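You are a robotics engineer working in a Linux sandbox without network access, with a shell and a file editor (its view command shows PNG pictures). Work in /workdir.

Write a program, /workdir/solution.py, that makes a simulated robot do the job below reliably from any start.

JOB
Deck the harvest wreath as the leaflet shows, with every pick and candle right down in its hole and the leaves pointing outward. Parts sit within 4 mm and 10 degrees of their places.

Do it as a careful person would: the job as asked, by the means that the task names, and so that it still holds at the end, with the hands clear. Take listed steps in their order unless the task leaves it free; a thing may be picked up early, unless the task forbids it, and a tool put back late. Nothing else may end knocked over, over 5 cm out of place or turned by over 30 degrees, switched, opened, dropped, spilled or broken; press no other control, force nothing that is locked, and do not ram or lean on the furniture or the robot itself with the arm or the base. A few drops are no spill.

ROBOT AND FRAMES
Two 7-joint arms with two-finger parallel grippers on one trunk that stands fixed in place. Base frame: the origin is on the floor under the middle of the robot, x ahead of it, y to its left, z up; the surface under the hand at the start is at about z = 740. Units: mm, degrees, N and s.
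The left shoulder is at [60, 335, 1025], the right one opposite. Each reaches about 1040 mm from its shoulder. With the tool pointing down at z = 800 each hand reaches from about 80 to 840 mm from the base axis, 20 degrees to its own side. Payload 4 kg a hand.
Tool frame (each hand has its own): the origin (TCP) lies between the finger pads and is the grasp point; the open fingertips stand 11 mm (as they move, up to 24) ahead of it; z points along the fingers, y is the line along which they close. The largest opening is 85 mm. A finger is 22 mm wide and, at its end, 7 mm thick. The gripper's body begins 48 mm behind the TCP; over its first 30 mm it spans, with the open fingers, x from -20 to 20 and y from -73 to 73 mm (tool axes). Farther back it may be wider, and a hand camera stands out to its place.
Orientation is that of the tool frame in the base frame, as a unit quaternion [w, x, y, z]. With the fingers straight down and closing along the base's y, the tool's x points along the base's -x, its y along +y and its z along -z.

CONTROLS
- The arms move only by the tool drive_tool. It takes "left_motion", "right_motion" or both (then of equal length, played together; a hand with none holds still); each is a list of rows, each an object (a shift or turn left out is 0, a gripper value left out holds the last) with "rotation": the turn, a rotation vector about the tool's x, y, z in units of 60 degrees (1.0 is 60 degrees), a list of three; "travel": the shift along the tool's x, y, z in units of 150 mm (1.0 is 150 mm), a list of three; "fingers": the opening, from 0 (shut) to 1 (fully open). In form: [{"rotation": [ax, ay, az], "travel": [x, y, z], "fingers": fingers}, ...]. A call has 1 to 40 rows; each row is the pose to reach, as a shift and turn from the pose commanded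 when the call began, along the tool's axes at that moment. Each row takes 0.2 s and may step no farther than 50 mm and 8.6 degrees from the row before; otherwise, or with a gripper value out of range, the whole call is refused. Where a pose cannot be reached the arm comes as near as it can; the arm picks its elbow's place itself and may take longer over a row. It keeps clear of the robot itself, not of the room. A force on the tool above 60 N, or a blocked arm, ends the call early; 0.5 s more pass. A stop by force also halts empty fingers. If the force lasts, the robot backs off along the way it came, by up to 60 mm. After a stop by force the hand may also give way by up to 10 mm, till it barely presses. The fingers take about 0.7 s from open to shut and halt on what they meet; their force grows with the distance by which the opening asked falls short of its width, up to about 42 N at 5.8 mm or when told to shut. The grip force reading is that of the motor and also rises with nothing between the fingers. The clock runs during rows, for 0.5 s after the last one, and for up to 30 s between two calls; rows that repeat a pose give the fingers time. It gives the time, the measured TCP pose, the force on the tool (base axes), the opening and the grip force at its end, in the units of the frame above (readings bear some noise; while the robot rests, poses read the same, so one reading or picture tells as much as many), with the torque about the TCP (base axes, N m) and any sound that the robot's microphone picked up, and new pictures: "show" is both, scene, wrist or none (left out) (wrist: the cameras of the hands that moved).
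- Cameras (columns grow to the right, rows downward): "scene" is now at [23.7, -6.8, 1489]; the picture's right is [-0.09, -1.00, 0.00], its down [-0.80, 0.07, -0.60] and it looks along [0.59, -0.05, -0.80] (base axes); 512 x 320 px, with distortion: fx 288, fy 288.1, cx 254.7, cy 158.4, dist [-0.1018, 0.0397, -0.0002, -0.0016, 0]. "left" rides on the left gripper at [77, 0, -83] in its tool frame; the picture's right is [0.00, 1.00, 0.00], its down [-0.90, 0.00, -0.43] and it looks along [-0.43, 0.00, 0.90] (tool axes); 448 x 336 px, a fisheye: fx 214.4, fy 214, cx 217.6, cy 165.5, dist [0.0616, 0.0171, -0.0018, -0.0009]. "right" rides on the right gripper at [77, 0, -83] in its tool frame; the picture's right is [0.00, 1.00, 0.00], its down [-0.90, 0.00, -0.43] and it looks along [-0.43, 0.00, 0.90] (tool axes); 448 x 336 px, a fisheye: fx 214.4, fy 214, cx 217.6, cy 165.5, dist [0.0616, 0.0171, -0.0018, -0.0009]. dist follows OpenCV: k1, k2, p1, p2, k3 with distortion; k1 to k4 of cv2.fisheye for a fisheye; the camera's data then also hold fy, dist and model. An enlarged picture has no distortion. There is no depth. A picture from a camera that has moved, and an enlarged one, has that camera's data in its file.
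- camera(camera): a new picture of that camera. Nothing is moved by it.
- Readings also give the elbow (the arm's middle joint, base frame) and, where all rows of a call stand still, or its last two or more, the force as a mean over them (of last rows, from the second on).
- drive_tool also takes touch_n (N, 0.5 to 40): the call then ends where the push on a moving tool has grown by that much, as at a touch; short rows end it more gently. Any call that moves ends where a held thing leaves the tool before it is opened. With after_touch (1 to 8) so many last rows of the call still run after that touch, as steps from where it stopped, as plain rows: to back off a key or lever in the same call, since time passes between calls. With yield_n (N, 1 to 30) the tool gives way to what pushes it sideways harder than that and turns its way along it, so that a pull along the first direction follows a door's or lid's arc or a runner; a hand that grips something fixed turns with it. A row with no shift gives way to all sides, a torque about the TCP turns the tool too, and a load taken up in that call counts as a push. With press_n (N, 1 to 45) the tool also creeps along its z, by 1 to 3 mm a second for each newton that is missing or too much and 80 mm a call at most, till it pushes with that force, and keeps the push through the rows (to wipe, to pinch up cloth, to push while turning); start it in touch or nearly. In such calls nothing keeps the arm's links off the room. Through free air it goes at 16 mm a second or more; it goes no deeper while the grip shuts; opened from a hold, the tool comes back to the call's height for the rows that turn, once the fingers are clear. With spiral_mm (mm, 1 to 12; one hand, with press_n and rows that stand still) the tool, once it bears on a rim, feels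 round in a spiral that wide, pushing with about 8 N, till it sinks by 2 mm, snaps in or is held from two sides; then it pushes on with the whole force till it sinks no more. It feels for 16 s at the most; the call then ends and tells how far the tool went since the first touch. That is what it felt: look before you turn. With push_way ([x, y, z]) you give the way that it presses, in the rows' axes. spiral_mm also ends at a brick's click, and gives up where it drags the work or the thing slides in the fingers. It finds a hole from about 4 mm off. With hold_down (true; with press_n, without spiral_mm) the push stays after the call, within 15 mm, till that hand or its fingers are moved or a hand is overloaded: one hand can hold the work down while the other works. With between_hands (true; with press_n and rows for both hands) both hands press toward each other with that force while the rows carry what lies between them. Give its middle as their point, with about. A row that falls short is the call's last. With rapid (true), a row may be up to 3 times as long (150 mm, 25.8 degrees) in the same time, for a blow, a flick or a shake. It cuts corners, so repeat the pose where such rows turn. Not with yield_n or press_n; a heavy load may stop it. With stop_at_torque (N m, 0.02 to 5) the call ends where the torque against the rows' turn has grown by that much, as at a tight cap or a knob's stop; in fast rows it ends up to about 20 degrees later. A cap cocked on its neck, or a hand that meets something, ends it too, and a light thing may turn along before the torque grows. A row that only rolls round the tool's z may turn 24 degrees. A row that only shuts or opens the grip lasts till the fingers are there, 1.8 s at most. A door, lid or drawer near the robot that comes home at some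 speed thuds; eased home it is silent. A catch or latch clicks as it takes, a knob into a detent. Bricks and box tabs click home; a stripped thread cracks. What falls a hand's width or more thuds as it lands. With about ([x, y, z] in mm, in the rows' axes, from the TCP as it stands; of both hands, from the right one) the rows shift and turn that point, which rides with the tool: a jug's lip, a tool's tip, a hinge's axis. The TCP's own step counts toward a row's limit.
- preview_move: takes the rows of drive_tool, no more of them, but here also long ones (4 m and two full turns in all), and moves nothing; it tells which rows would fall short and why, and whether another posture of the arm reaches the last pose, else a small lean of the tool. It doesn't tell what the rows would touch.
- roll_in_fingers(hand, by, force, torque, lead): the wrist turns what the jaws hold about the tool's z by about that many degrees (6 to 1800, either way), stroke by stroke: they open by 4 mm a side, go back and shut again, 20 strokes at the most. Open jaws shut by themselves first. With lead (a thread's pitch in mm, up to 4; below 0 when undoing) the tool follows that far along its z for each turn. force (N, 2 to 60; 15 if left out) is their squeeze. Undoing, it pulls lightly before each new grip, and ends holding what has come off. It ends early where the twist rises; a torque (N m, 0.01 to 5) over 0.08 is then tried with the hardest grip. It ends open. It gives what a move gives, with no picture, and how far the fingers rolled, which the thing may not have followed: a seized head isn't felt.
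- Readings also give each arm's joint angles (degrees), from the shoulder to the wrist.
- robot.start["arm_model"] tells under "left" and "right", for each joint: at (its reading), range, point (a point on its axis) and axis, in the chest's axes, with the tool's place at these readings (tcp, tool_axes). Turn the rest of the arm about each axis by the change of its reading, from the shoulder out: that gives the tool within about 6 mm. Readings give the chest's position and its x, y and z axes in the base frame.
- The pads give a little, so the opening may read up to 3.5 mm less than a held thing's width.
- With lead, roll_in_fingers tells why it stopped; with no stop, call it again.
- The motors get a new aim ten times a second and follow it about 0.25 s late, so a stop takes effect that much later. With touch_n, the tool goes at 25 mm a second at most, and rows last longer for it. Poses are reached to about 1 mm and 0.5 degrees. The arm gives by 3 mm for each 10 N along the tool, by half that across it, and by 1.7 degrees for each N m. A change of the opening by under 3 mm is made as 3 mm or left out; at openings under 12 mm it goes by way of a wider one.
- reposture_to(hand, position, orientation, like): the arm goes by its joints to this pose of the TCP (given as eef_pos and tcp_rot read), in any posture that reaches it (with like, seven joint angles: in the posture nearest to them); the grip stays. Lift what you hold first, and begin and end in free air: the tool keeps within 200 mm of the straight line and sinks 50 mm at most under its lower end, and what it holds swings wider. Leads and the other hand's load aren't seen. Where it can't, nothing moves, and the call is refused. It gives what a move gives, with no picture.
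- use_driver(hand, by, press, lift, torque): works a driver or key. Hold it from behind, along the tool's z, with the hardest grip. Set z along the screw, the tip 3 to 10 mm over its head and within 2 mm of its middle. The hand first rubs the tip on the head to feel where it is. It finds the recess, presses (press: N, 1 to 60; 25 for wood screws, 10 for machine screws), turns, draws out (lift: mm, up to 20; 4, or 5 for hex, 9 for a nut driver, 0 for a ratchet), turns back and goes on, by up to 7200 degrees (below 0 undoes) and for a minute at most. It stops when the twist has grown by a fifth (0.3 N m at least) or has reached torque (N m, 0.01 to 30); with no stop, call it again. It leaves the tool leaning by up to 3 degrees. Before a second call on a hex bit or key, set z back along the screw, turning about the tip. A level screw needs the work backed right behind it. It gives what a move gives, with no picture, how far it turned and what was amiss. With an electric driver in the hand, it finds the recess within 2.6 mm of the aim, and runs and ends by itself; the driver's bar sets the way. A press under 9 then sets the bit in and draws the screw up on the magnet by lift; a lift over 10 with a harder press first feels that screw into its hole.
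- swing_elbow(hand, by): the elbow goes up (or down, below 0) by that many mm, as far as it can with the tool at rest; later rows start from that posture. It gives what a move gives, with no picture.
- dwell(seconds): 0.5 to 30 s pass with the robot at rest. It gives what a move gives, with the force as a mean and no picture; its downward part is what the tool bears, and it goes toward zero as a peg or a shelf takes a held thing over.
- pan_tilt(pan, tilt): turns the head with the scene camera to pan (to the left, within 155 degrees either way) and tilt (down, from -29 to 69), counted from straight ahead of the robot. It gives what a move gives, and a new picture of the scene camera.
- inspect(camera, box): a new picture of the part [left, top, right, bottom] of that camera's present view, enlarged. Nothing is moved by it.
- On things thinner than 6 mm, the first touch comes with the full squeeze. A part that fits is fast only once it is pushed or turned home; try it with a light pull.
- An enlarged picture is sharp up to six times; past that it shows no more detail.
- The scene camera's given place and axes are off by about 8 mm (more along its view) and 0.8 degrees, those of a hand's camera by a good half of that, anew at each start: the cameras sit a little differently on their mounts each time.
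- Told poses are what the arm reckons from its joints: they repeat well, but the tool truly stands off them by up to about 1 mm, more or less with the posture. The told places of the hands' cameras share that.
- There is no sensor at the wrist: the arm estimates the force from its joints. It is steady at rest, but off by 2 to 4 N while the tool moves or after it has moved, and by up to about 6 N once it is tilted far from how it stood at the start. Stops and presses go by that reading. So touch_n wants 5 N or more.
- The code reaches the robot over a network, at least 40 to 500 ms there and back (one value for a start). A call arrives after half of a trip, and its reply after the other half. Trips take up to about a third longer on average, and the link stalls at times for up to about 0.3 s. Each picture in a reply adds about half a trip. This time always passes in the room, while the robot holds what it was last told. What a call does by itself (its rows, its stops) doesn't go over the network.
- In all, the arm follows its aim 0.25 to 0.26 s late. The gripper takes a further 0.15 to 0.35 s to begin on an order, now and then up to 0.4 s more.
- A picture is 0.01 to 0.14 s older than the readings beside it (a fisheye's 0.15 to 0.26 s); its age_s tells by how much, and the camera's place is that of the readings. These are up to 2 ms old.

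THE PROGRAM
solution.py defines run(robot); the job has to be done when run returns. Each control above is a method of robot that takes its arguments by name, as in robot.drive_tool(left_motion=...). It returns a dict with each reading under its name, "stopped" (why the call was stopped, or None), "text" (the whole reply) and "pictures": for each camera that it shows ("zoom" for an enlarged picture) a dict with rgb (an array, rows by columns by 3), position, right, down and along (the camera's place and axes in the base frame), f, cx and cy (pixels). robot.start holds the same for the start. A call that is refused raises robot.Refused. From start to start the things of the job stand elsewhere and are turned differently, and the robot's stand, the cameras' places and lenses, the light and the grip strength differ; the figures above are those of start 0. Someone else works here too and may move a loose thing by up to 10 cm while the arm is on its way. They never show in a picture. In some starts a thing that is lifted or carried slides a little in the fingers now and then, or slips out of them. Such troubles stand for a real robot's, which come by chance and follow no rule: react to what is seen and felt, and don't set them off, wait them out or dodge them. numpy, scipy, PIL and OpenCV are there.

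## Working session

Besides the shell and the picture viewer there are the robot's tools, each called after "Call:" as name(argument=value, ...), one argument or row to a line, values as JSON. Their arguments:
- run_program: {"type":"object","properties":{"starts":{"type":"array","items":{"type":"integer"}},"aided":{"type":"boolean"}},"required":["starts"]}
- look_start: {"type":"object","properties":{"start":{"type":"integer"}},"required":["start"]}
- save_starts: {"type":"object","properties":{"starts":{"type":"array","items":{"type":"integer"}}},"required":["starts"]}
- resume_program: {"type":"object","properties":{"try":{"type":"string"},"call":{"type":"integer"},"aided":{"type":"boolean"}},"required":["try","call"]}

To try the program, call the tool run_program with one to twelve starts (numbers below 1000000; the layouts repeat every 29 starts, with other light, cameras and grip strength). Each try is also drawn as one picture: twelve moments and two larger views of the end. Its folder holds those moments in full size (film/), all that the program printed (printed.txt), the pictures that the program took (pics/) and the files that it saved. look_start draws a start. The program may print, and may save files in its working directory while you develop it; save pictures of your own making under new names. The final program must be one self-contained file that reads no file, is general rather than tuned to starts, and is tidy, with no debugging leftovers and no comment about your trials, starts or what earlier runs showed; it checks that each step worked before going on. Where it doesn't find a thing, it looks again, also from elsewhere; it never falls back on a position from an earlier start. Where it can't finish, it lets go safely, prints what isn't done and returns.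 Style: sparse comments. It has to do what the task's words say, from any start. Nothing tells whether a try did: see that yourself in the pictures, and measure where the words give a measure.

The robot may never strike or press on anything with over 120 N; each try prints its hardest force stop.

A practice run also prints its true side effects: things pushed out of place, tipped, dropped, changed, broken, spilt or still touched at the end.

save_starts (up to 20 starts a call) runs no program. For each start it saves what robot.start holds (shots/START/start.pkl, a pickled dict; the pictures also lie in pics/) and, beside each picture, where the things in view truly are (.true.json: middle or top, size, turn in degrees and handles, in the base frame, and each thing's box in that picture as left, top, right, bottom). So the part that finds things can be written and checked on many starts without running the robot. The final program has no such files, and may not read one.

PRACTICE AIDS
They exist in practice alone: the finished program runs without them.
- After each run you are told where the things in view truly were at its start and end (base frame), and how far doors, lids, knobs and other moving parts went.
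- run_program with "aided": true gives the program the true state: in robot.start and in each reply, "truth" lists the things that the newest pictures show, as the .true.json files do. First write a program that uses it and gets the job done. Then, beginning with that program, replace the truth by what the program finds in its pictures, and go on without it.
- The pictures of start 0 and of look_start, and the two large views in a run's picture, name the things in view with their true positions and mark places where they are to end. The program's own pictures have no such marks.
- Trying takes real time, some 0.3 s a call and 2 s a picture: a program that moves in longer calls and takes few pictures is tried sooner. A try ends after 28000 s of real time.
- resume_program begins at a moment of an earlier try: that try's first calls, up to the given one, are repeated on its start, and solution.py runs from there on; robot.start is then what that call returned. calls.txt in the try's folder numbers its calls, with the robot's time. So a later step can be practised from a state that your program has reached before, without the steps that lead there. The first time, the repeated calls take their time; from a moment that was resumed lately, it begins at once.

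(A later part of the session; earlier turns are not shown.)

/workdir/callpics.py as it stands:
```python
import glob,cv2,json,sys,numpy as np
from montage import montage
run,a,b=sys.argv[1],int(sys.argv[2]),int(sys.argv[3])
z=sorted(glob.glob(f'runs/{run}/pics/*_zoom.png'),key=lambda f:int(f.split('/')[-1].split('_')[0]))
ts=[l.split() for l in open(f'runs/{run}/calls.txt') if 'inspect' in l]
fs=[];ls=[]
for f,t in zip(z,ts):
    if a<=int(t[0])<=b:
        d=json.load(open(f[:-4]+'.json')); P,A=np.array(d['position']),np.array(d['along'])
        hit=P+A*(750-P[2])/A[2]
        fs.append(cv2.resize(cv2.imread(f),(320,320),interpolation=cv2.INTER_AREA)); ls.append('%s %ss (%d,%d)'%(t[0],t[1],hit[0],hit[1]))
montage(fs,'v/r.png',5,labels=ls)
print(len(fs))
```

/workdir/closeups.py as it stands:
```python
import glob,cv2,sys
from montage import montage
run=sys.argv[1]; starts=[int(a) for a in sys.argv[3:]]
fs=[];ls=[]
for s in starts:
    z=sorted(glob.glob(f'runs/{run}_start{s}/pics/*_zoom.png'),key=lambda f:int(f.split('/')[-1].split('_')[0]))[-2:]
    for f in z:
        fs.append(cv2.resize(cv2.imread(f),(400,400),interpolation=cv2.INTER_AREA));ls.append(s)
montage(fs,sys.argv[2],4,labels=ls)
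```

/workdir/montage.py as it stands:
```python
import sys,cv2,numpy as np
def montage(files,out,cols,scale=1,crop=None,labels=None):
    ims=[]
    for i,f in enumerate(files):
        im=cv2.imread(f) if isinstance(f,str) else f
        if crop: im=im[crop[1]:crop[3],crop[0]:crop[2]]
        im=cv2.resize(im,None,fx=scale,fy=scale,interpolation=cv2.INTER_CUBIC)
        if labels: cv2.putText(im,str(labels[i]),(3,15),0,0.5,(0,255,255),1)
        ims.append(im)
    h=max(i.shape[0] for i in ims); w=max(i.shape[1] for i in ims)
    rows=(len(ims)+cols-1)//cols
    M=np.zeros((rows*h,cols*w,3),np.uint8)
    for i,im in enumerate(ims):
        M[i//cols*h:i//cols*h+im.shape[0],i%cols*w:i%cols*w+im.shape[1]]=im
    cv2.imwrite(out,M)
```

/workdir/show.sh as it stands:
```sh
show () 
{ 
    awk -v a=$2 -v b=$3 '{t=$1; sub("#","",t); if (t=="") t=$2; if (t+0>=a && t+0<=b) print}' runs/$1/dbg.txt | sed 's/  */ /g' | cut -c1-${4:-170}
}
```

```bash
cd /workdir && source show.sh; show 044_start1066 560 790 170
```

```text
# 560 c 25 v76 f34 confirm cone 1.00 [-0.1 0.17 0.4 ] 0.38
# 576 c 26 v79 f34 rims [ 1 2 5 6 9 13 14] [ 1 2 9 10 13 14] 0.25
# 576 c 26 v79 f34 seat white 12 [ 0.62 -0.53 0. ] 0.92
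# 576 c 26 v79 f34 seat orange 8 [ 0.45 -0.12 0. ] 0.96
# 576 c 26 v79 f34 seat white 4 [ 0.76 -0.24 0. ] 0.99
# 576 c 26 v79 f34 seat orange 0 [ 0.54 -0.54 0. ] 0.90
# 576 c 26 v79 f34 seat cone 3 [ 0.87 -0.01 0. ] 0.86
# 576 c 26 v79 f34 seat cone 11 [1.18 0.2 0. ] 0.97
# 576 c 26 v79 f34 seat cone 15 [ 1.39 -0.34 0. ] 0.86
# 576 c 26 v79 f34 seat cone 7 [ 0.34 -0.23 0. ] 0.95
 576 c 30 v79 f34 PICK yellow [551.81 148.32 771.21] 35.37 left 5.77 [-1.] REST
# 590 c 30 v80 f35 confirm yellow 0.97 [-0.08 0.22 -0.01] 0.49
# 596 c 30 v80 f35 grip 14.40 [-0.1 1.9 1.1] [ 0.05 0.12 -0.01]
 597 c 30 v80 f35 lay down
 634 c 31 v83 f35 add True yellow [399.52 -93.64 749.05] 55.96 0.97 1441.17
 634 c 33 v83 f35 PICK red [460.99 179.24 755.02] 47.81 left 37.81 [8.63] direct
# 648 c 33 v84 f36 confirm red 0.99 [-0.15 0.15 -0.15] 0.29
# 654 c 33 v84 f36 grip 14.40 [-1.7 1. 1.5] [ 0.42 -0.29 -0.69]
# 668 c 33 v85 f36 rims [ 9 10] [ 6 9 10] 0.34
# 668 c 33 v86 f37 own 0.65 0.13 0.81 [-0.11 -0.49 0.02]
# 674 c 33 v86 f37 insert 9 -0.45 [-0.49 -0.21] [-1.2 1.8 3.2]
# 680 c 33 v87 f38 confirm red 0.95 [-0.5 0.09 -0.71] 1.29
 680 c 35 v87 f38 PICK yellow [399.52 -93.64 749.05] 55.96 right 36.04 [8.48] direct
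# 696 c 35 v88 f39 confirm yellow 1.00 [ 0.02 -0.23 0.04] 0.04
# 701 c 35 v88 f39 grip 14.40 [-1.1 -2.3 0.5] [ 0.47 0.06 -0.36]
# 712 c 35 v88 f39 reposture right True [ 42. 48. 34. 63. -6. 84. -114.] [ 10. 50. -39. 61. 41. 94. -146.]
# 718 c 35 v89 f39 rims [1] [1 2 6] 0.47
# 718 c 36 v90 f40 own 0.96 0.16 2.06 [0.11 0.13 0.12]
# 722 c 36 v90 f40 stop right stopped in row 6 (right hand): the force on the tool changed by as much as was asked; the [ 569.41 -194.99 825.76]
 723 c 36 v90 f40 insert 5 15.97 [-0.18 -0.56] [-1.9 -1. -0.7]
# 738 c 36 v90 f40 reposture left True [ -0. 57. 19. 113. -78. 91. -128.] [ -37. 63. -34. 112. -53. 50. -146.]
# 746 c 36 v91 f40 reposture right True [ 5. 60. -81. 95. 61. 80. -6.] [ 16. 41. -47. 96. 34. 59. 16.]
 749 c 36 v93 f40 measure [0.97 0.93 0.97] [-0.79 -0.03 0.91] 2.30
# 754 c 36 v94 f43 rims [10] [10 14] 0.26
# 754 c 37 v95 f44 own 0.96 0.11 0.06 [ 0.08 -0.01 0.1 ]
# 757 c 37 v95 f44 stop right stopped in row 6 (right hand): the force on the tool changed by as much as was asked; the [640.6 -34.77 826.16]
 759 c 37 v95 f44 firm 13 12.75
# 761 c 37 v95 f44 insert 13 -0.64 [ 0.31 -0.16] [-1.2 -1.3 0.9]
# 766 c 37 v96 f45 confirm yellow 0.98 [0.69 1.14 0.07] 1.94
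 766 c 37 v96 f45 PICK yellow [ 553.91 -453.54 751.97] 64.52 right 45.83 [5.48] direct
 773 c 37 v96 f45 elbow right 125.66 [-67. 80. -73. 69. 28. 80. 120.]
# 777 c 37 v97 f46 confirm yellow 0.98 [-0.05 -0.24 -0.16] 0.28
# 783 c 37 v97 f46 grip 14.40 [-2.7 -0.5 3.8] [-0.07 0.24 -0.57]
```

```bash
cd /workdir && cmp solution.py final_v7.py && cmp solution.py runs/043_start1068/solution.py && echo "clean file restored"; python closeups.py 043 v/c.png 1064 1065 1066 1067 1068
```

```text
clean file restored
```

View /workdir/v/c.png

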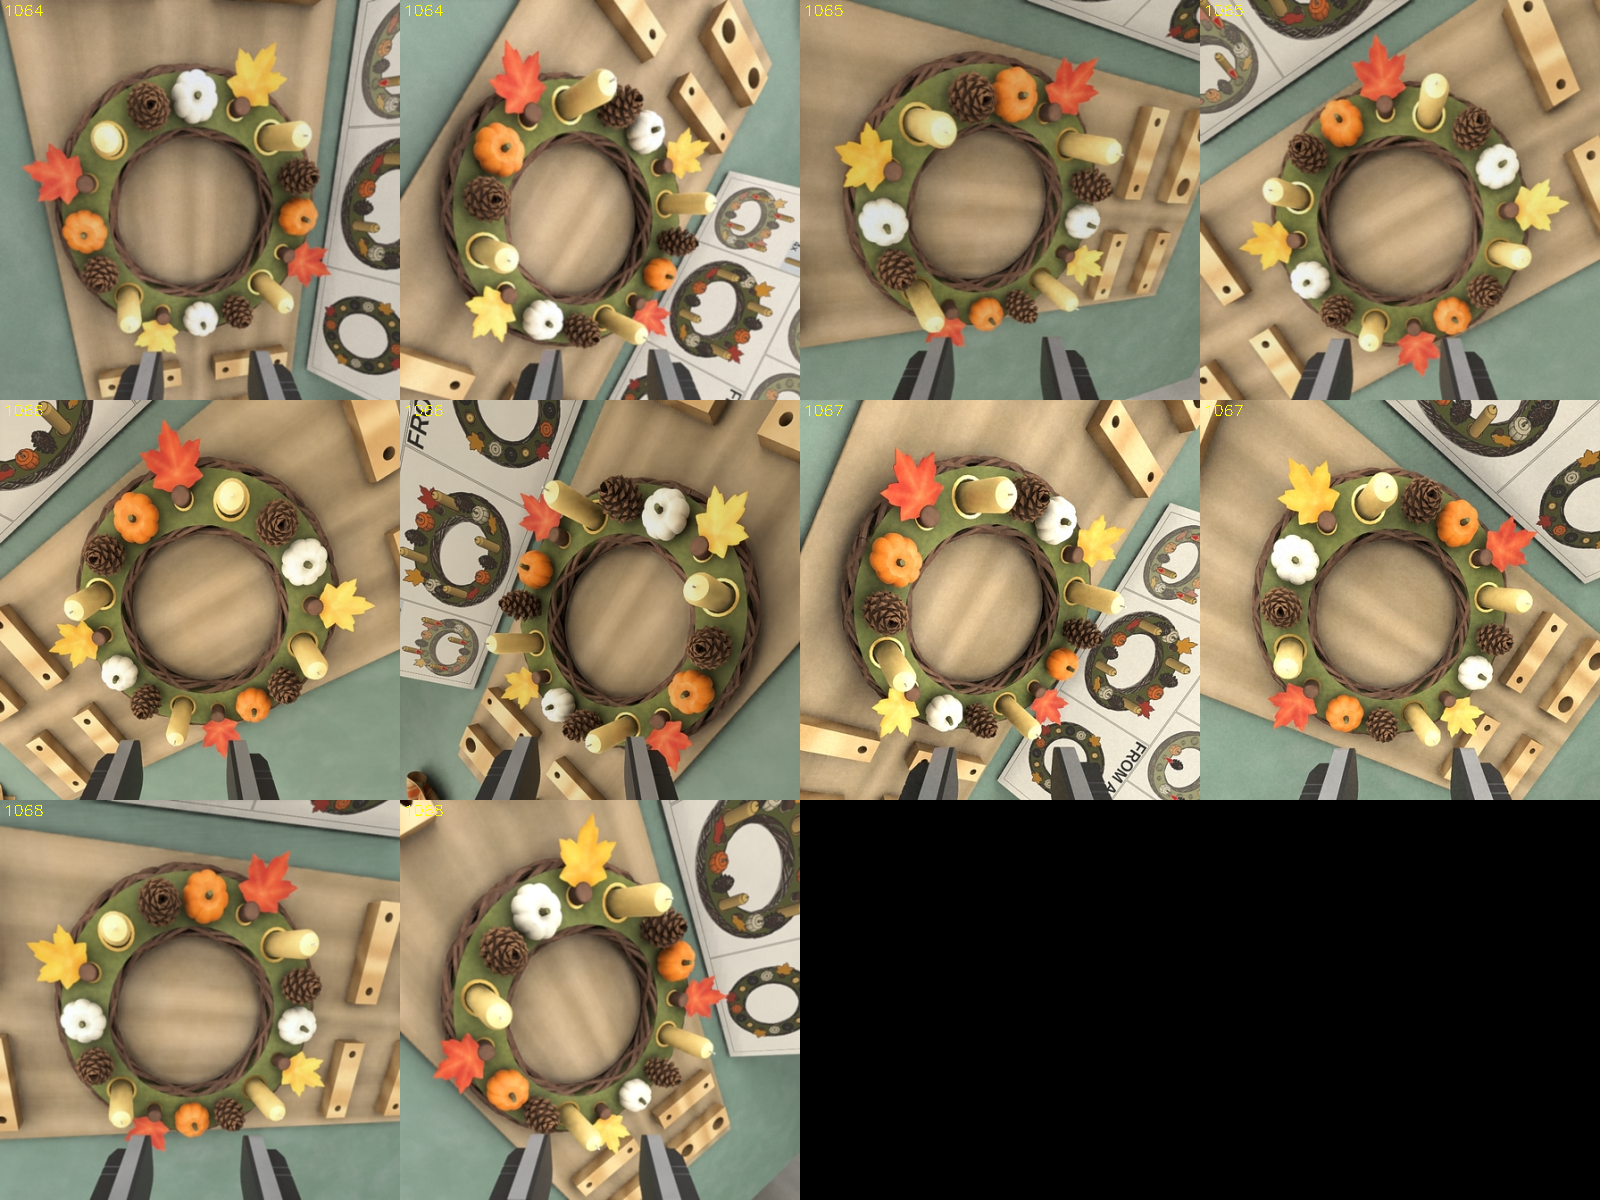

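Call:
run_program(
  starts=[2001,2004,2007,2010,2013,2016,2019,2022,2023,2026],
)

```text
start 2001: the program ran to its end; ended at 1000 s after 528 calls; force stops 0; side effects: none; picture: runs/045_start2001/film.png
truly, at the start (base frame, mm): vine wreath ring middle [607.0, -6.0, 762.0], turned -90.0 degrees; beeswax candle middle [646.0, 269.0, 792.0], turned -90.0 degrees; red leaf pick middle [486.0, 261.0, 763.0], turned -33.0 degrees; orange pumpkin pick middle [410.0, 132.0, 766.0], turned -136.0 degrees; pine cone pick middle [641.0, 184.0, 783.0], turned -90.0 degrees; beeswax candle middle [711.0, 269.0, 792.0], turned -90.0 degrees; yellow leaf pick middle [571.0, 287.0, 779.0], turned 0.0 degrees; white pumpkin pick middle [571.0, 184.0, 777.0], turned -90.0 degrees; pine cone pick middle [711.0, 184.0, 783.0], turned -90.0 degrees; beeswax candle middle [647.0, -281.0, 792.0], turned -90.0 degrees; red leaf pick middle [422.0, -371.0, 745.0], turned 179.0 degrees; orange pumpkin pick middle [444.0, -218.0, 766.0], turned -117.0 degrees; pine cone pick middle [642.0, -196.0, 783.0], turned -90.0 degrees; beeswax candle middle [712.0, -281.0, 792.0], turned -90.0 degrees; yellow leaf pick middle [501.0, -357.0, 745.0], turned 98.0 degrees; white pumpkin pick middle [553.0, -151.0, 764.0], turned -178.0 degrees
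truly, at the end (base frame, mm): vine wreath ring middle [607.0, -6.0, 762.0], turned -90.0 degrees; beeswax candle middle [679.0, 66.0, 797.0], turned -158.0 degrees; red leaf pick middle [495.0, 39.0, 785.0], turned 70.0 degrees; orange pumpkin pick middle [504.0, -7.0, 783.0], turned -58.0 degrees; pine cone pick middle [568.0, 88.0, 789.0], turned 22.0 degrees; beeswax candle middle [534.0, 66.0, 797.0], turned -119.0 degrees; yellow leaf pick middle [653.0, 106.0, 784.0], turned -24.0 degrees; white pumpkin pick middle [606.0, 96.0, 783.0], turned -109.0 degrees; pine cone pick middle [701.0, 34.0, 789.0], turned -110.0 degrees; beeswax candle middle [534.0, -78.0, 797.0], turned 5.0 degrees; red leaf pick middle [718.0, -51.0, 785.0], turned -112.0 degrees; orange pumpkin pick middle [709.0, -5.0, 783.0], turned -51.0 degrees; pine cone pick middle [512.0, -45.0, 789.0], turned -160.0 degrees; beeswax candle middle [679.0, -78.0, 797.0], turned -108.0 degrees; yellow leaf pick middle [560.0, -117.0, 785.0], turned 156.0 degrees; white pumpkin pick middle [607.0, -108.0, 783.0], turned -179.0 degrees
The wreath is decked.

start 2004: the program ran to its end; ended at 1141 s after 640 calls; force stops 0; side effects: none; picture: runs/045_start2004/film.png
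truly, at the start (base frame, mm): vine wreath ring middle [605.0, -15.0, 762.0], turned -90.0 degrees; beeswax candle middle [645.0, 260.0, 792.0], turned -90.0 degrees; red leaf pick middle [495.0, 244.0, 777.0], turned -116.0 degrees; orange pumpkin pick middle [474.0, 158.0, 775.0], turned 20.0 degrees; pine cone pick middle [640.0, 175.0, 783.0], turned -90.0 degrees; beeswax candle middle [710.0, 260.0, 792.0], turned -90.0 degrees; yellow leaf pick middle [570.0, 278.0, 779.0], turned 0.0 degrees; white pumpkin pick middle [570.0, 175.0, 777.0], turned -90.0 degrees; pine cone pick middle [710.0, 175.0, 783.0], turned -90.0 degrees; beeswax candle middle [645.0, -290.0, 792.0], turned -90.0 degrees; red leaf pick middle [489.0, -302.0, 763.0], turned 3.0 degrees; orange pumpkin pick middle [420.0, -225.0, 766.0], turned 161.0 degrees; pine cone pick middle [640.0, -205.0, 783.0], turned -90.0 degrees; beeswax candle middle [710.0, -290.0, 792.0], turned -90.0 degrees; yellow leaf pick middle [573.0, -382.0, 745.0], turned -80.0 degrees; white pumpkin pick middle [556.0, -185.0, 776.0], turned 65.0 degrees
truly, at the end (base frame, mm): vine wreath ring middle [605.0, -15.0, 762.0], turned -90.0 degrees; beeswax candle middle [533.0, 57.0, 797.0], turned -137.0 degrees; red leaf pick middle [494.0, 32.0, 785.0], turned 66.0 degrees; orange pumpkin pick middle [503.0, -15.0, 783.0], turned 7.0 degrees; pine cone pick middle [566.0, 79.0, 789.0], turned 25.0 degrees; beeswax candle middle [678.0, 57.0, 797.0], turned -64.0 degrees; yellow leaf pick middle [652.0, 96.0, 785.0], turned -24.0 degrees; white pumpkin pick middle [605.0, 88.0, 783.0], turned -91.0 degrees; pine cone pick middle [699.0, 24.0, 789.0], turned -160.0 degrees; beeswax candle middle [532.0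, -87.0, 797.0], turned 119.0 degrees; red leaf pick middle [717.0, -60.0, 784.0], turned -111.0 degrees; orange pumpkin pick middle [707.0, -14.0, 783.0], turned 131.0 degrees; pine cone pick middle [645.0, -109.0, 789.0], turned -115.0 degrees; beeswax candle middle [677.0, -86.0, 797.0], turned -46.0 degrees; yellow leaf pick middle [559.0, -127.0, 784.0], turned 158.0 degrees; white pumpkin pick middle [605.0, -117.0, 783.0], turned 20.0 degrees
Trying again, as the orange pumpkin slipped.
Trying again, as the red leaf has moved.
Trying again, as the red leaf has moved.
The wreath is decked.

start 2007: the program did not end by itself; ended at 615 s after 327 calls; force stops 0; side effects: none; picture: runs/045_start2007/film.png
truly, at the start (base frame, mm): vine wreath ring middle [605.0, -15.0, 762.0], turned -90.0 degrees; beeswax candle middle [645.0, 260.0, 792.0], turned -90.0 degrees; red leaf pick middle [435.0, 213.0, 749.0], turned -115.0 degrees; orange pumpkin pick middle [467.0, 159.0, 775.0], turned -25.0 degrees; pine cone pick middle [640.0, 175.0, 783.0], turned -90.0 degrees; beeswax candle middle [710.0, 260.0, 792.0], turned -90.0 degrees; yellow leaf pick middle [551.0, 281.0, 763.0], turned 116.0 degrees; white pumpkin pick middle [570.0, 175.0, 777.0], turned -90.0 degrees; pine cone pick middle [710.0, 175.0, 783.0], turned -90.0 degrees; beeswax candle middle [645.0, -290.0, 792.0], turned -90.0 degrees; red leaf pick middle [387.0, -303.0, 745.0], turned 120.0 degrees; orange pumpkin pick middle [433.0, -134.0, 766.0], turned 152.0 degrees; pine cone pick middle [640.0, -205.0, 783.0], turned -90.0 degrees; beeswax candle middle [710.0, -290.0, 792.0], turned -90.0 degrees; yellow leaf pick middle [570.0, -308.0, 779.0],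 turned -180.0 degrees; white pumpkin pick middle [581.0, -186.0, 777.0], turned 168.0 degrees
truly, at the end (base frame, mm): vine wreath ring middle [605.0, -15.0, 762.0], turned -90.0 degrees; beeswax candle middle [645.0, 260.0, 792.0], turned -90.0 degrees; red leaf pick middle [435.0, 213.0, 749.0], turned -115.0 degrees; orange pumpkin pick middle [503.0, -15.0, 783.0], turned -21.0 degrees; pine cone pick middle [566.0, 80.0, 789.0], turned 20.0 degrees; beeswax candle middle [710.0, 260.0, 792.0], turned -90.0 degrees; yellow leaf pick middle [550.0, 281.0, 763.0], turned 119.0 degrees; white pumpkin pick middle [605.0, 87.0, 783.0], turned -51.0 degrees; pine cone pick middle [699.0, 24.0, 789.0], turned -109.0 degrees; beeswax candle middle [645.0, -290.0, 792.0], turned -90.0 degrees; red leaf pick middle [387.0, -303.0, 745.0], turned 120.0 degrees; orange pumpkin pick middle [707.0, -15.0, 783.0], turned 82.0 degrees; pine cone pick middle [644.0, -109.0, 789.0], turned -118.0 degrees; beeswax candle middle [710.0, -290.0, 792.0], turned -90.0 degrees; yellow leaf pick middle [570.0, -308.0, 779.0], turned -180.0 degrees; white pumpkin pick middle [605.0, -117.0, 783.0], turned 122.0 degrees
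Trying again, as the yellow leaf has moved.

start 2010: the program ran to its end; ended at 1026 s after 554 calls; force stops 0; side effects: none; picture: runs/045_start2010/film.png
truly, at the start (base frame, mm): vine wreath ring middle [705.0, -72.0, 762.0], turned -90.0 degrees; beeswax candle middle [746.0, 203.0, 792.0], turned -90.0 degrees; red leaf pick middle [489.0, 205.0, 745.0], turned 101.0 degrees; orange pumpkin pick middle [511.0, 102.0, 766.0], turned 47.0 degrees; pine cone pick middle [741.0, 118.0, 783.0], turned -90.0 degrees; beeswax candle middle [811.0, 203.0, 792.0], turned -90.0 degrees; yellow leaf pick middle [686.0, 171.0, 754.0], turned -104.0 degrees; white pumpkin pick middle [671.0, 118.0, 777.0], turned -90.0 degrees; pine cone pick middle [858.0, 126.0, 761.0], turned 99.0 degrees; beeswax candle middle [744.0, -347.0, 792.0], turned -90.0 degrees; red leaf pick middle [558.0, -393.0, 750.0], turned 55.0 degrees; orange pumpkin pick middle [595.0, -301.0, 764.0], turned -125.0 degrees; pine cone pick middle [739.0, -262.0, 783.0], turned -90.0 degrees; beeswax candle middle [809.0, -347.0, 792.0], turned -90.0 degrees; yellow leaf pick middle [669.0, -364.0, 779.0], turned 180.0 degrees; white pumpkin pick middle [669.0, -262.0, 777.0], turned -90.0 degrees
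truly, at the end (base frame, mm): vine wreath ring middle [705.0, -72.0, 762.0], turned -90.0 degrees; beeswax candle middle [633.0, 0.0, 797.0], turned -167.0 degrees; red leaf pick middle [817.0, -118.0, 784.0], turned -111.0 degrees; orange pumpkin pick middle [603.0, -72.0, 783.0], turned 165.0 degrees; pine cone pick middle [666.0, 23.0, 789.0], turned -53.0 degrees; beeswax candle middle [778.0, 0.0, 797.0], turned -102.0 degrees; yellow leaf pick middle [753.0, 39.0, 784.0], turned -25.0 degrees; white pumpkin pick middle [705.0, 30.0, 783.0], turned -141.0 degrees; pine cone pick middle [800.0, -34.0, 789.0], turned -23.0 degrees; beeswax candle middle [777.0, -145.0, 797.0], turned -47.0 degrees; red leaf pick middle [594.0, -25.0, 785.0], turned 67.0 degrees; orange pumpkin pick middle [807.0, -72.0, 783.0], turned 1.0 degrees; pine cone pick middle [610.0, -111.0, 789.0], turned -34.0 degrees; beeswax candle middle [633.0, -144.0, 797.0], turned -84.0 degrees; yellow leaf pick middle [657.0, -182.0, 785.0], turned 153.0 degrees; white pumpkin pick middle [705.0, -174.0, 783.0], turned -139.0 degrees
The wreath is decked.

start 2013: the program ran to its end; ended at 932 s after 502 calls; force stops 0; side effects: none; picture: runs/045_start2013/film.png
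truly, at the start (base frame, mm): vine wreath ring middle [605.0, 35.0, 762.0], turned -90.0 degrees; beeswax candle middle [645.0, 310.0, 792.0], turned -90.0 degrees; red leaf pick middle [411.0, 336.0, 745.0], turned 117.0 degrees; orange pumpkin pick middle [460.0, 242.0, 766.0], turned -16.0 degrees; pine cone pick middle [640.0, 225.0, 783.0], turned -90.0 degrees; beeswax candle middle [710.0, 310.0, 792.0], turned -90.0 degrees; yellow leaf pick middle [575.0, 315.0, 763.0], turned 86.0 degrees; white pumpkin pick middle [570.0, 225.0, 777.0], turned -90.0 degrees; pine cone pick middle [710.0, 225.0, 783.0], turned -90.0 degrees; beeswax candle middle [645.0, -240.0, 792.0], turned -90.0 degrees; red leaf pick middle [512.0, -315.0, 747.0], turned -86.0 degrees; orange pumpkin pick middle [430.0, -129.0, 766.0], turned -20.0 degrees; pine cone pick middle [640.0, -155.0, 783.0], turned -90.0 degrees; beeswax candle middle [710.0, -240.0, 792.0], turned -90.0 degrees; yellow leaf pick middle [570.0, -258.0, 779.0], turned -180.0 degrees; white pumpkin pick middle [570.0, -155.0, 777.0], turned -90.0 degrees
truly, at the end (base frame, mm): vine wreath ring middle [605.0, 35.0, 762.0], turned -90.0 degrees; beeswax candle middle [533.0, 107.0, 797.0], turned -71.0 degrees; red leaf pick middle [717.0, -10.0, 784.0], turned -111.0 degrees; orange pumpkin pick middle [503.0, 35.0, 783.0], turned -92.0 degrees; pine cone pick middle [566.0, 129.0, 789.0], turned 21.0 degrees; beeswax candle middle [678.0, 107.0, 797.0], turned -51.0 degrees; yellow leaf pick middle [558.0, -75.0, 785.0], turned 152.0 degrees; white pumpkin pick middle [605.0, 138.0, 783.0], turned -4.0 degrees; pine cone pick middle [699.0, 74.0, 789.0], turned -80.0 degrees; beeswax candle middle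 [677.0, -37.0, 797.0], turned 130.0 degrees; red leaf pick middle [495.0, 81.0, 785.0], turned 68.0 degrees; orange pumpkin pick middle [707.0, 36.0, 783.0], turned -54.0 degrees; pine cone pick middle [644.0, -59.0, 789.0], turned -112.0 degrees; beeswax candle middle [532.0, -37.0, 797.0], turned 110.0 degrees; yellow leaf pick middle [651.0, 146.0, 785.0], turned -23.0 degrees; white pumpkin pick middle [606.0, -67.0, 783.0], turned -46.0 degrees
The wreath is decked.

start 2016: the program ran to its end; ended at 1111 s after 559 calls; force stops 0; side effects: none; picture: runs/045_start2016/film.png
truly, at the start (base frame, mm): vine wreath ring middle [605.0, -15.0, 762.0], turned -90.0 degrees; beeswax candle middle [645.0, 260.0, 792.0], turned -90.0 degrees; red leaf pick middle [457.0, 257.0, 758.0], turned -102.0 degrees; orange pumpkin pick middle [410.0, 157.0, 766.0], turned -160.0 degrees; pine cone pick middle [640.0, 175.0, 783.0], turned -90.0 degrees; beeswax candle middle [710.0, 260.0, 792.0], turned -90.0 degrees; yellow leaf pick middle [570.0, 278.0, 779.0], turned 0.0 degrees; white pumpkin pick middle [570.0, 175.0, 777.0], turned -90.0 degrees; pine cone pick middle [710.0, 175.0, 783.0], turned -90.0 degrees; beeswax candle middle [645.0, -290.0, 792.0], turned -90.0 degrees; red leaf pick middle [448.0, -347.0, 748.0], turned -107.0 degrees; orange pumpkin pick middle [404.0, -185.0, 766.0], turned 7.0 degrees; pine cone pick middle [640.0, -205.0, 783.0], turned -90.0 degrees; beeswax candle middle [710.0, -290.0, 792.0], turned -90.0 degrees; yellow leaf pick middle [594.0, -350.0, 754.0], turned -97.0 degrees; white pumpkin pick middle [570.0, -205.0, 777.0], turned -90.0 degrees
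truly, at the end (base frame, mm): vine wreath ring middle [605.0, -15.0, 762.0], turned -90.0 degrees; beeswax candle middle [677.0, 58.0, 797.0], turned -35.0 degrees; red leaf pick middle [493.0, 30.0, 784.0], turned 71.0 degrees; orange pumpkin pick middle [503.0, -15.0, 783.0], turned -123.0 degrees; pine cone pick middle [566.0, 80.0, 789.0], turned 24.0 degrees; beeswax candle middle [533.0, 57.0, 797.0], turned 179.0 degrees; yellow leaf pick middle [652.0, 97.0, 784.0], turned -25.0 degrees; white pumpkin pick middle [605.0, 88.0, 783.0], turned -90.0 degrees; pine cone pick middle [699.0, 24.0, 789.0], turned -105.0 degrees; beeswax candle middle [533.0, -87.0, 797.0], turned -37.0 degrees; red leaf pick middle [716.0, -62.0, 784.0], turned -115.0 degrees; orange pumpkin pick middle [707.0, -14.0, 783.0], turned 54.0 degrees; pine cone pick middle [644.0, -109.0, 789.0], turned -93.0 degrees; beeswax candle middle [678.0, -87.0, 797.0], turned -70.0 degrees; yellow leaf pick middle [559.0, -125.0, 785.0], turned 158.0 degrees; white pumpkin pick middle [606.0, -117.0, 783.0], turned -104.0 degrees
The wreath is decked.

start 2019: the program ran to its end; ended at 913 s after 519 calls; force stops 0; side effects: none; picture: runs/045_start2019/film.png
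truly, at the start (base frame, mm): vine wreath ring middle [663.0, 70.0, 762.0], turned -91.0 degrees; beeswax candle middle [708.0, 344.0, 792.0], turned -91.0 degrees; red leaf pick middle [514.0, 351.0, 749.0], turned -43.0 degrees; orange pumpkin pick middle [567.0, 303.0, 764.0], turned 6.0 degrees; pine cone pick middle [701.0, 259.0, 783.0], turned -91.0 degrees; beeswax candle middle [773.0, 343.0, 792.0], turned -91.0 degrees; yellow leaf pick middle [633.0, 363.0, 779.0], turned -1.0 degrees; white pumpkin pick middle [631.0, 260.0, 777.0], turned -91.0 degrees; pine cone pick middle [771.0, 258.0, 783.0], turned -91.0 degrees; beeswax candle middle [698.0, -206.0, 792.0], turned -91.0 degrees; red leaf pick middle [471.0, -290.0, 745.0], turned 102.0 degrees; orange pumpkin pick middle [484.0, -120.0, 766.0], turned -1.0 degrees; pine cone pick middle [695.0, -121.0, 783.0], turned -91.0 degrees; beeswax candle middle [763.0, -207.0, 792.0], turned -91.0 degrees; yellow leaf pick middle [623.0, -222.0, 779.0], turned 179.0 degrees; white pumpkin pick middle [602.0, -92.0, 775.0], turned 2.0 degrees
truly, at the end (base frame, mm): vine wreath ring middle [663.0, 70.0, 762.0], turned -91.0 degrees; beeswax candle middle [590.0, -1.0, 797.0], turned -165.0 degrees; red leaf pick middle [773.0, 21.0, 785.0], turned -114.0 degrees; orange pumpkin pick middle [561.0, 71.0, 783.0], turned -164.0 degrees; pine cone pick middle [626.0, 165.0, 789.0], turned 22.0 degrees; beeswax candle middle [593.0, 143.0, 797.0], turned -83.0 degrees; yellow leaf pick middle [712.0, 180.0, 784.0], turned -26.0 degrees; white pumpkin pick middle [664.0, 171.0, 783.0], turned -63.0 degrees; pine cone pick middle [758.0, 107.0, 789.0], turned -126.0 degrees; beeswax candle middle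 [737.0, 141.0, 797.0], turned -35.0 degrees; red leaf pick middle [554.0, 117.0, 785.0], turned 66.0 degrees; orange pumpkin pick middle [765.0, 68.0, 783.0], turned 26.0 degrees; pine cone pick middle [701.0, -25.0, 789.0], turned -84.0 degrees; beeswax candle middle [734.0, -3.0, 797.0], turned -84.0 degrees; yellow leaf pick middle [616.0, -40.0, 785.0], turned 158.0 degrees; white pumpkin pick middle [662.0, -32.0, 783.0], turned -44.0 degrees
The wreath is decked.

start 2022: the program ran to its end; ended at 848 s after 491 calls; force stops 0; side effects: none; picture: runs/045_start2022/film.png
truly, at the start (base frame, mm): vine wreath ring middle [705.0, -15.0, 762.0], turned -90.0 degrees; beeswax candle middle [745.0, 260.0, 792.0], turned -90.0 degrees; red leaf pick middle [575.0, 246.0, 760.0], turned -65.0 degrees; orange pumpkin pick middle [524.0, 168.0, 766.0], turned 136.0 degrees; pine cone pick middle [740.0, 175.0, 783.0], turned -90.0 degrees; beeswax candle middle [810.0, 260.0, 792.0], turned -90.0 degrees; yellow leaf pick middle [661.0, 281.0, 763.0], turned 124.0 degrees; white pumpkin pick middle [670.0, 175.0, 777.0], turned -90.0 degrees; pine cone pick middle [810.0, 175.0, 783.0], turned -90.0 degrees; beeswax candle middle [745.0, -290.0, 792.0], turned -90.0 degrees; red leaf pick middle [635.0, -298.0, 763.0], turned -42.0 degrees; orange pumpkin pick middle [550.0, -225.0, 766.0], turned 163.0 degrees; pine cone pick middle [740.0, -205.0, 783.0], turned -90.0 degrees; beeswax candle middle [810.0, -290.0, 792.0], turned -90.0 degrees; yellow leaf pick middle [653.0, -385.0, 745.0], turned 64.0 degrees; white pumpkin pick middle [670.0, -205.0, 777.0], turned -90.0 degrees
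truly, at the end (base frame, mm): vine wreath ring middle [705.0, -15.0, 762.0], turned -90.0 degrees; beeswax candle middle [633.0, 57.0, 797.0], turned -167.0 degrees; red leaf pick middle [594.0, 31.0, 785.0], turned 68.0 degrees; orange pumpkin pick middle [603.0, -15.0, 783.0], turned -129.0 degrees; pine cone pick middle [666.0, 79.0, 789.0], turned -36.0 degrees; beeswax candle middle [777.0, 57.0, 797.0], turned -98.0 degrees; yellow leaf pick middle [659.0, -126.0, 784.0], turned 158.0 degrees; white pumpkin pick middle [705.0, 87.0, 783.0], turned -119.0 degrees; pine cone pick middle [799.0, 24.0, 789.0], turned -142.0 degrees; beeswax candle middle [632.0, -87.0, 797.0], turned -154.0 degrees; red leaf pick middle [815.0, -61.0, 785.0], turned -113.0 degrees; orange pumpkin pick middle [807.0, -14.0, 783.0], turned 43.0 degrees; pine cone pick middle [610.0, -54.0, 789.0], turned -35.0 degrees; beeswax candle middle [777.0, -87.0, 797.0], turned -88.0 degrees; yellow leaf pick middle [751.0, 97.0, 785.0], turned -22.0 degrees; white pumpkin pick middle [706.0, -117.0, 783.0], turned 26.0 degrees
The wreath is decked.

start 2023: the program ran to its end; ended at 1018 s after 552 calls; force stops 0; side effects: none; picture: runs/045_start2023/film.png
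truly, at the start (base frame, mm): vine wreath ring middle [605.0, -115.0, 762.0], turned -90.0 degrees; beeswax candle middle [645.0, 160.0, 792.0], turned -90.0 degrees; red leaf pick middle [457.0, 169.0, 749.0], turned -29.0 degrees; orange pumpkin pick middle [467.0, 59.0, 765.0], turned 167.0 degrees; pine cone pick middle [640.0, 75.0, 783.0], turned -90.0 degrees; beeswax candle middle [710.0, 160.0, 792.0], turned -90.0 degrees; yellow leaf pick middle [560.0, 144.0, 763.0], turned 73.0 degrees; white pumpkin pick middle [570.0, 75.0, 777.0], turned -90.0 degrees; pine cone pick middle [710.0, 75.0, 783.0], turned -90.0 degrees; beeswax candle middle [645.0, -390.0, 792.0], turned -90.0 degrees; red leaf pick middle [441.0, -422.0, 755.0], turned -144.0 degrees; orange pumpkin pick middle [416.0, -230.0, 766.0], turned -72.0 degrees; pine cone pick middle [640.0, -305.0, 783.0], turned -90.0 degrees; beeswax candle middle [710.0, -390.0, 792.0], turned -90.0 degrees; yellow leaf pick middle [552.0, -443.0, 750.0], turned -167.0 degrees; white pumpkin pick middle [570.0, -305.0, 777.0], turned -90.0 degrees
truly, at the end (base frame, mm): vine wreath ring middle [605.0, -115.0, 762.0], turned -90.0 degrees; beeswax candle middle [532.0, -43.0, 797.0], turned 146.0 degrees; red leaf pick middle [494.0, -68.0, 785.0], turned 67.0 degrees; orange pumpkin pick middle [503.0, -115.0, 783.0], turned 149.0 degrees; pine cone pick middle [566.0, -20.0, 789.0], turned -34.0 degrees; beeswax candle middle [677.0, -43.0, 797.0], turned -82.0 degrees; yellow leaf pick middle [651.0, -3.0, 785.0], turned -22.0 degrees; white pumpkin pick middle [604.0, -13.0, 783.0], turned -44.0 degrees; pine cone pick middle [700.0, -76.0, 789.0], turned -157.0 degrees; beeswax candle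 middle [533.0, -186.0, 797.0], turned 111.0 degrees; red leaf pick middle [716.0, -160.0, 785.0], turned -111.0 degrees; orange pumpkin pick middle [707.0, -114.0, 783.0], turned -109.0 degrees; pine cone pick middle [645.0, -209.0, 789.0], turned -115.0 degrees; beeswax candle middle [678.0, -186.0, 797.0], turned -103.0 degrees; yellow leaf pick middle [560.0, -226.0, 785.0], turned 158.0 degrees; white pumpkin pick middle [606.0, -217.0, 783.0], turned -111.0 degrees
The wreath is decked.

start 2026: the program ran to its end; ended at 1120 s after 581 calls; force stops 0; side effects: none; picture: runs/045_start2026/film.png
truly, at the start (base frame, mm): vine wreath ring middle [605.0, -65.0, 762.0], turned -90.0 degrees; beeswax candle middle [645.0, 210.0, 792.0], turned -90.0 degrees; red leaf pick middle [414.0, 256.0, 745.0], turned 23.0 degrees; orange pumpkin pick middle [418.0, 107.0, 766.0], turned 156.0 degrees; pine cone pick middle [640.0, 125.0, 783.0], turned -90.0 degrees; beeswax candle middle [710.0, 210.0, 792.0], turned -90.0 degrees; yellow leaf pick middle [570.0, 228.0, 779.0], turned 0.0 degrees; white pumpkin pick middle [559.0, 154.0, 775.0], turned 150.0 degrees; pine cone pick middle [710.0, 125.0, 783.0], turned -90.0 degrees; beeswax candle middle [645.0, -340.0, 792.0], turned -90.0 degrees; red leaf pick middle [420.0, -430.0, 745.0], turned 180.0 degrees; orange pumpkin pick middle [459.0, -314.0, 766.0], turned -172.0 degrees; pine cone pick middle [640.0, -255.0, 783.0], turned -90.0 degrees; beeswax candle middle [710.0, -340.0, 792.0], turned -90.0 degrees; yellow leaf pick middle [572.0, -432.0, 755.0], turned -45.0 degrees; white pumpkin pick middle [570.0, -255.0, 777.0], turned -90.0 degrees
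truly, at the end (base frame, mm): vine wreath ring middle [605.0, -65.0, 762.0], turned -90.0 degrees; beeswax candle middle [532.0, 7.0, 797.0], turned -162.0 degrees; red leaf pick middle [717.0, -111.0, 784.0], turned -111.0 degrees; orange pumpkin pick middle [503.0, -65.0, 783.0], turned -119.0 degrees; pine cone pick middle [566.0, 30.0, 789.0], turned 25.0 degrees; beeswax candle middle [678.0, 7.0, 797.0], turned -137.0 degrees; yellow leaf pick middle [652.0, 46.0, 785.0], turned -27.0 degrees; white pumpkin pick middle [604.0, 38.0, 783.0], turned -121.0 degrees; pine cone pick middle [699.0, -26.0, 789.0], turned -87.0 degrees; beeswax candle middle [533.0, -136.0, 797.0], turned 18.0 degrees; red leaf pick middle [493.0, -18.0, 784.0], turned 67.0 degrees; orange pumpkin pick middle [707.0, -64.0, 783.0], turned 134.0 degrees; pine cone pick middle [644.0, -159.0, 789.0], turned -108.0 degrees; beeswax candle middle [678.0, -137.0, 797.0], turned -110.0 degrees; yellow leaf pick middle [559.0, -176.0, 785.0], turned 158.0 degrees; white pumpkin pick middle [606.0, -167.0, 783.0], turned -111.0 degrees
The wreath is decked.
```

```bash
cd /workdir; ls -la runs/045_start2007; cat runs/045_start2007/printed.txt; tail -32 runs/045_start2007/calls.txt; ls -la --time-style=full-iso runs/045_start2007/pics | tail -12; for d in runs/045_*; do echo $d $(stat -c %y $d/calls.txt | cut -c12-19) $(stat -c %y $d/solution.py| cut -c12-19) $(stat -c %y $d/pics/000_scene.png| cut -c12-19); done; free -m; df -h /workdir /tmp; python callpics.py 045_start2007 300 330
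```

```text
total 1620
drwxr-xr-x   4 agent agent    4096 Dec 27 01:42 .
drwxr-xr-x 187 agent agent   12288 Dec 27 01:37 ..
-rw-r--r--   1 agent agent    6781 Jan  1  1970 calls.txt
drwxr-xr-x   2 agent agent    4096 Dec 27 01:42 film
-rw-r--r--   1 agent agent 1516197 Jan  1  1970 film.png
drwxr-xr-x   2 agent agent    4096 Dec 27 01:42 pics
-rw-r--r--   1 agent agent      44 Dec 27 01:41 printed.txt
-rw-r--r--   1 agent agent   99276 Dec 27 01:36 solution.py
Trying again, as the yellow leaf has moved.
296 553.9 s inspect
297 554.2 s inspect
298 556.0 s drive_tool
299 557.6 s drive_tool
300 560.0 s drive_tool
301 562.1 s drive_tool
302 564.5 s drive_tool
303 565.7 s dwell
304 565.9 s inspect
305 569.3 s drive_tool
306 570.5 s dwell
307 570.6 s inspect
308 575.0 s drive_tool
309 576.2 s dwell
310 576.4 s inspect
311 580.3 s drive_tool
312 581.5 s dwell
313 581.6 s inspect
314 588.0 s drive_tool
315 592.5 s drive_tool
316 597.1 s drive_tool
317 598.3 s dwell
318 598.5 s inspect
319 602.4 s drive_tool
320 603.5 s dwell
321 603.6 s inspect
322 608.7 s drive_tool
323 609.8 s dwell
324 610.0 s inspect
325 613.5 s drive_tool
326 614.6 s dwell
327 614.8 s inspect
-rw-r--r-- 1 agent agent    196 1970-01-01 00:00:00.000000000 +0000 355_zoom.json
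-rw-r--r-- 1 agent agent 287496 1970-01-01 00:00:00.000000000 +0000 355_zoom.png
-rw-r--r-- 1 agent agent    199 1970-01-01 00:00:00.000000000 +0000 359_zoom.json
-rw-r--r-- 1 agent agent 306499 1970-01-01 00:00:00.000000000 +0000 359_zoom.png
-rw-r--r-- 1 agent agent    196 1970-01-01 00:00:00.000000000 +0000 364_zoom.json
-rw-r--r-- 1 agent agent 236371 1970-01-01 00:00:00.000000000 +0000 364_zoom.png
-rw-r--r-- 1 agent agent    198 1970-01-01 00:00:00.000000000 +0000 367_zoom.json
-rw-r--r-- 1 agent agent 239272 1970-01-01 00:00:00.000000000 +0000 367_zoom.png
-rw-r--r-- 1 agent agent    200 1970-01-01 00:00:00.000000000 +0000 370_zoom.json
-rw-r--r-- 1 agent agent 225076 1970-01-01 00:00:00.000000000 +0000 370_zoom.png
-rw-r--r-- 1 agent agent    196 1970-01-01 00:00:00.000000000 +0000 374_zoom.json
-rw-r--r-- 1 agent agent 237671 1970-01-01 00:00:00.000000000 +0000 374_zoom.png
runs/045_start2001 00:00:00 01:37:17 00:00:00
runs/045_start2004 00:00:00 01:37:03 00:00:00
runs/045_start2007 00:00:00 01:36:49 00:00:00
runs/045_start2010 00:00:00 01:37:15 00:00:00
runs/045_start2013 00:00:00 01:36:49 00:00:00
runs/045_start2016 00:00:00 01:37:02 00:00:00
runs/045_start2019 00:00:00 01:36:49 00:00:00
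runs/045_start2022 00:00:00 01:37:04 00:00:00
runs/045_start2023 00:00:00 01:37:03 00:00:00
runs/045_start2026 00:00:00 01:36:48 00:00:00
               total        used        free      shared  buff/cache   available
Mem:            3984         374        3414          13         448        3610
Swap:              0           0           0
Filesystem      Size  Used Avail Use% Mounted on
/dev/vda        252G   12G   71G  14% /
/dev/vda        252G   12G   71G  14% /
8
```

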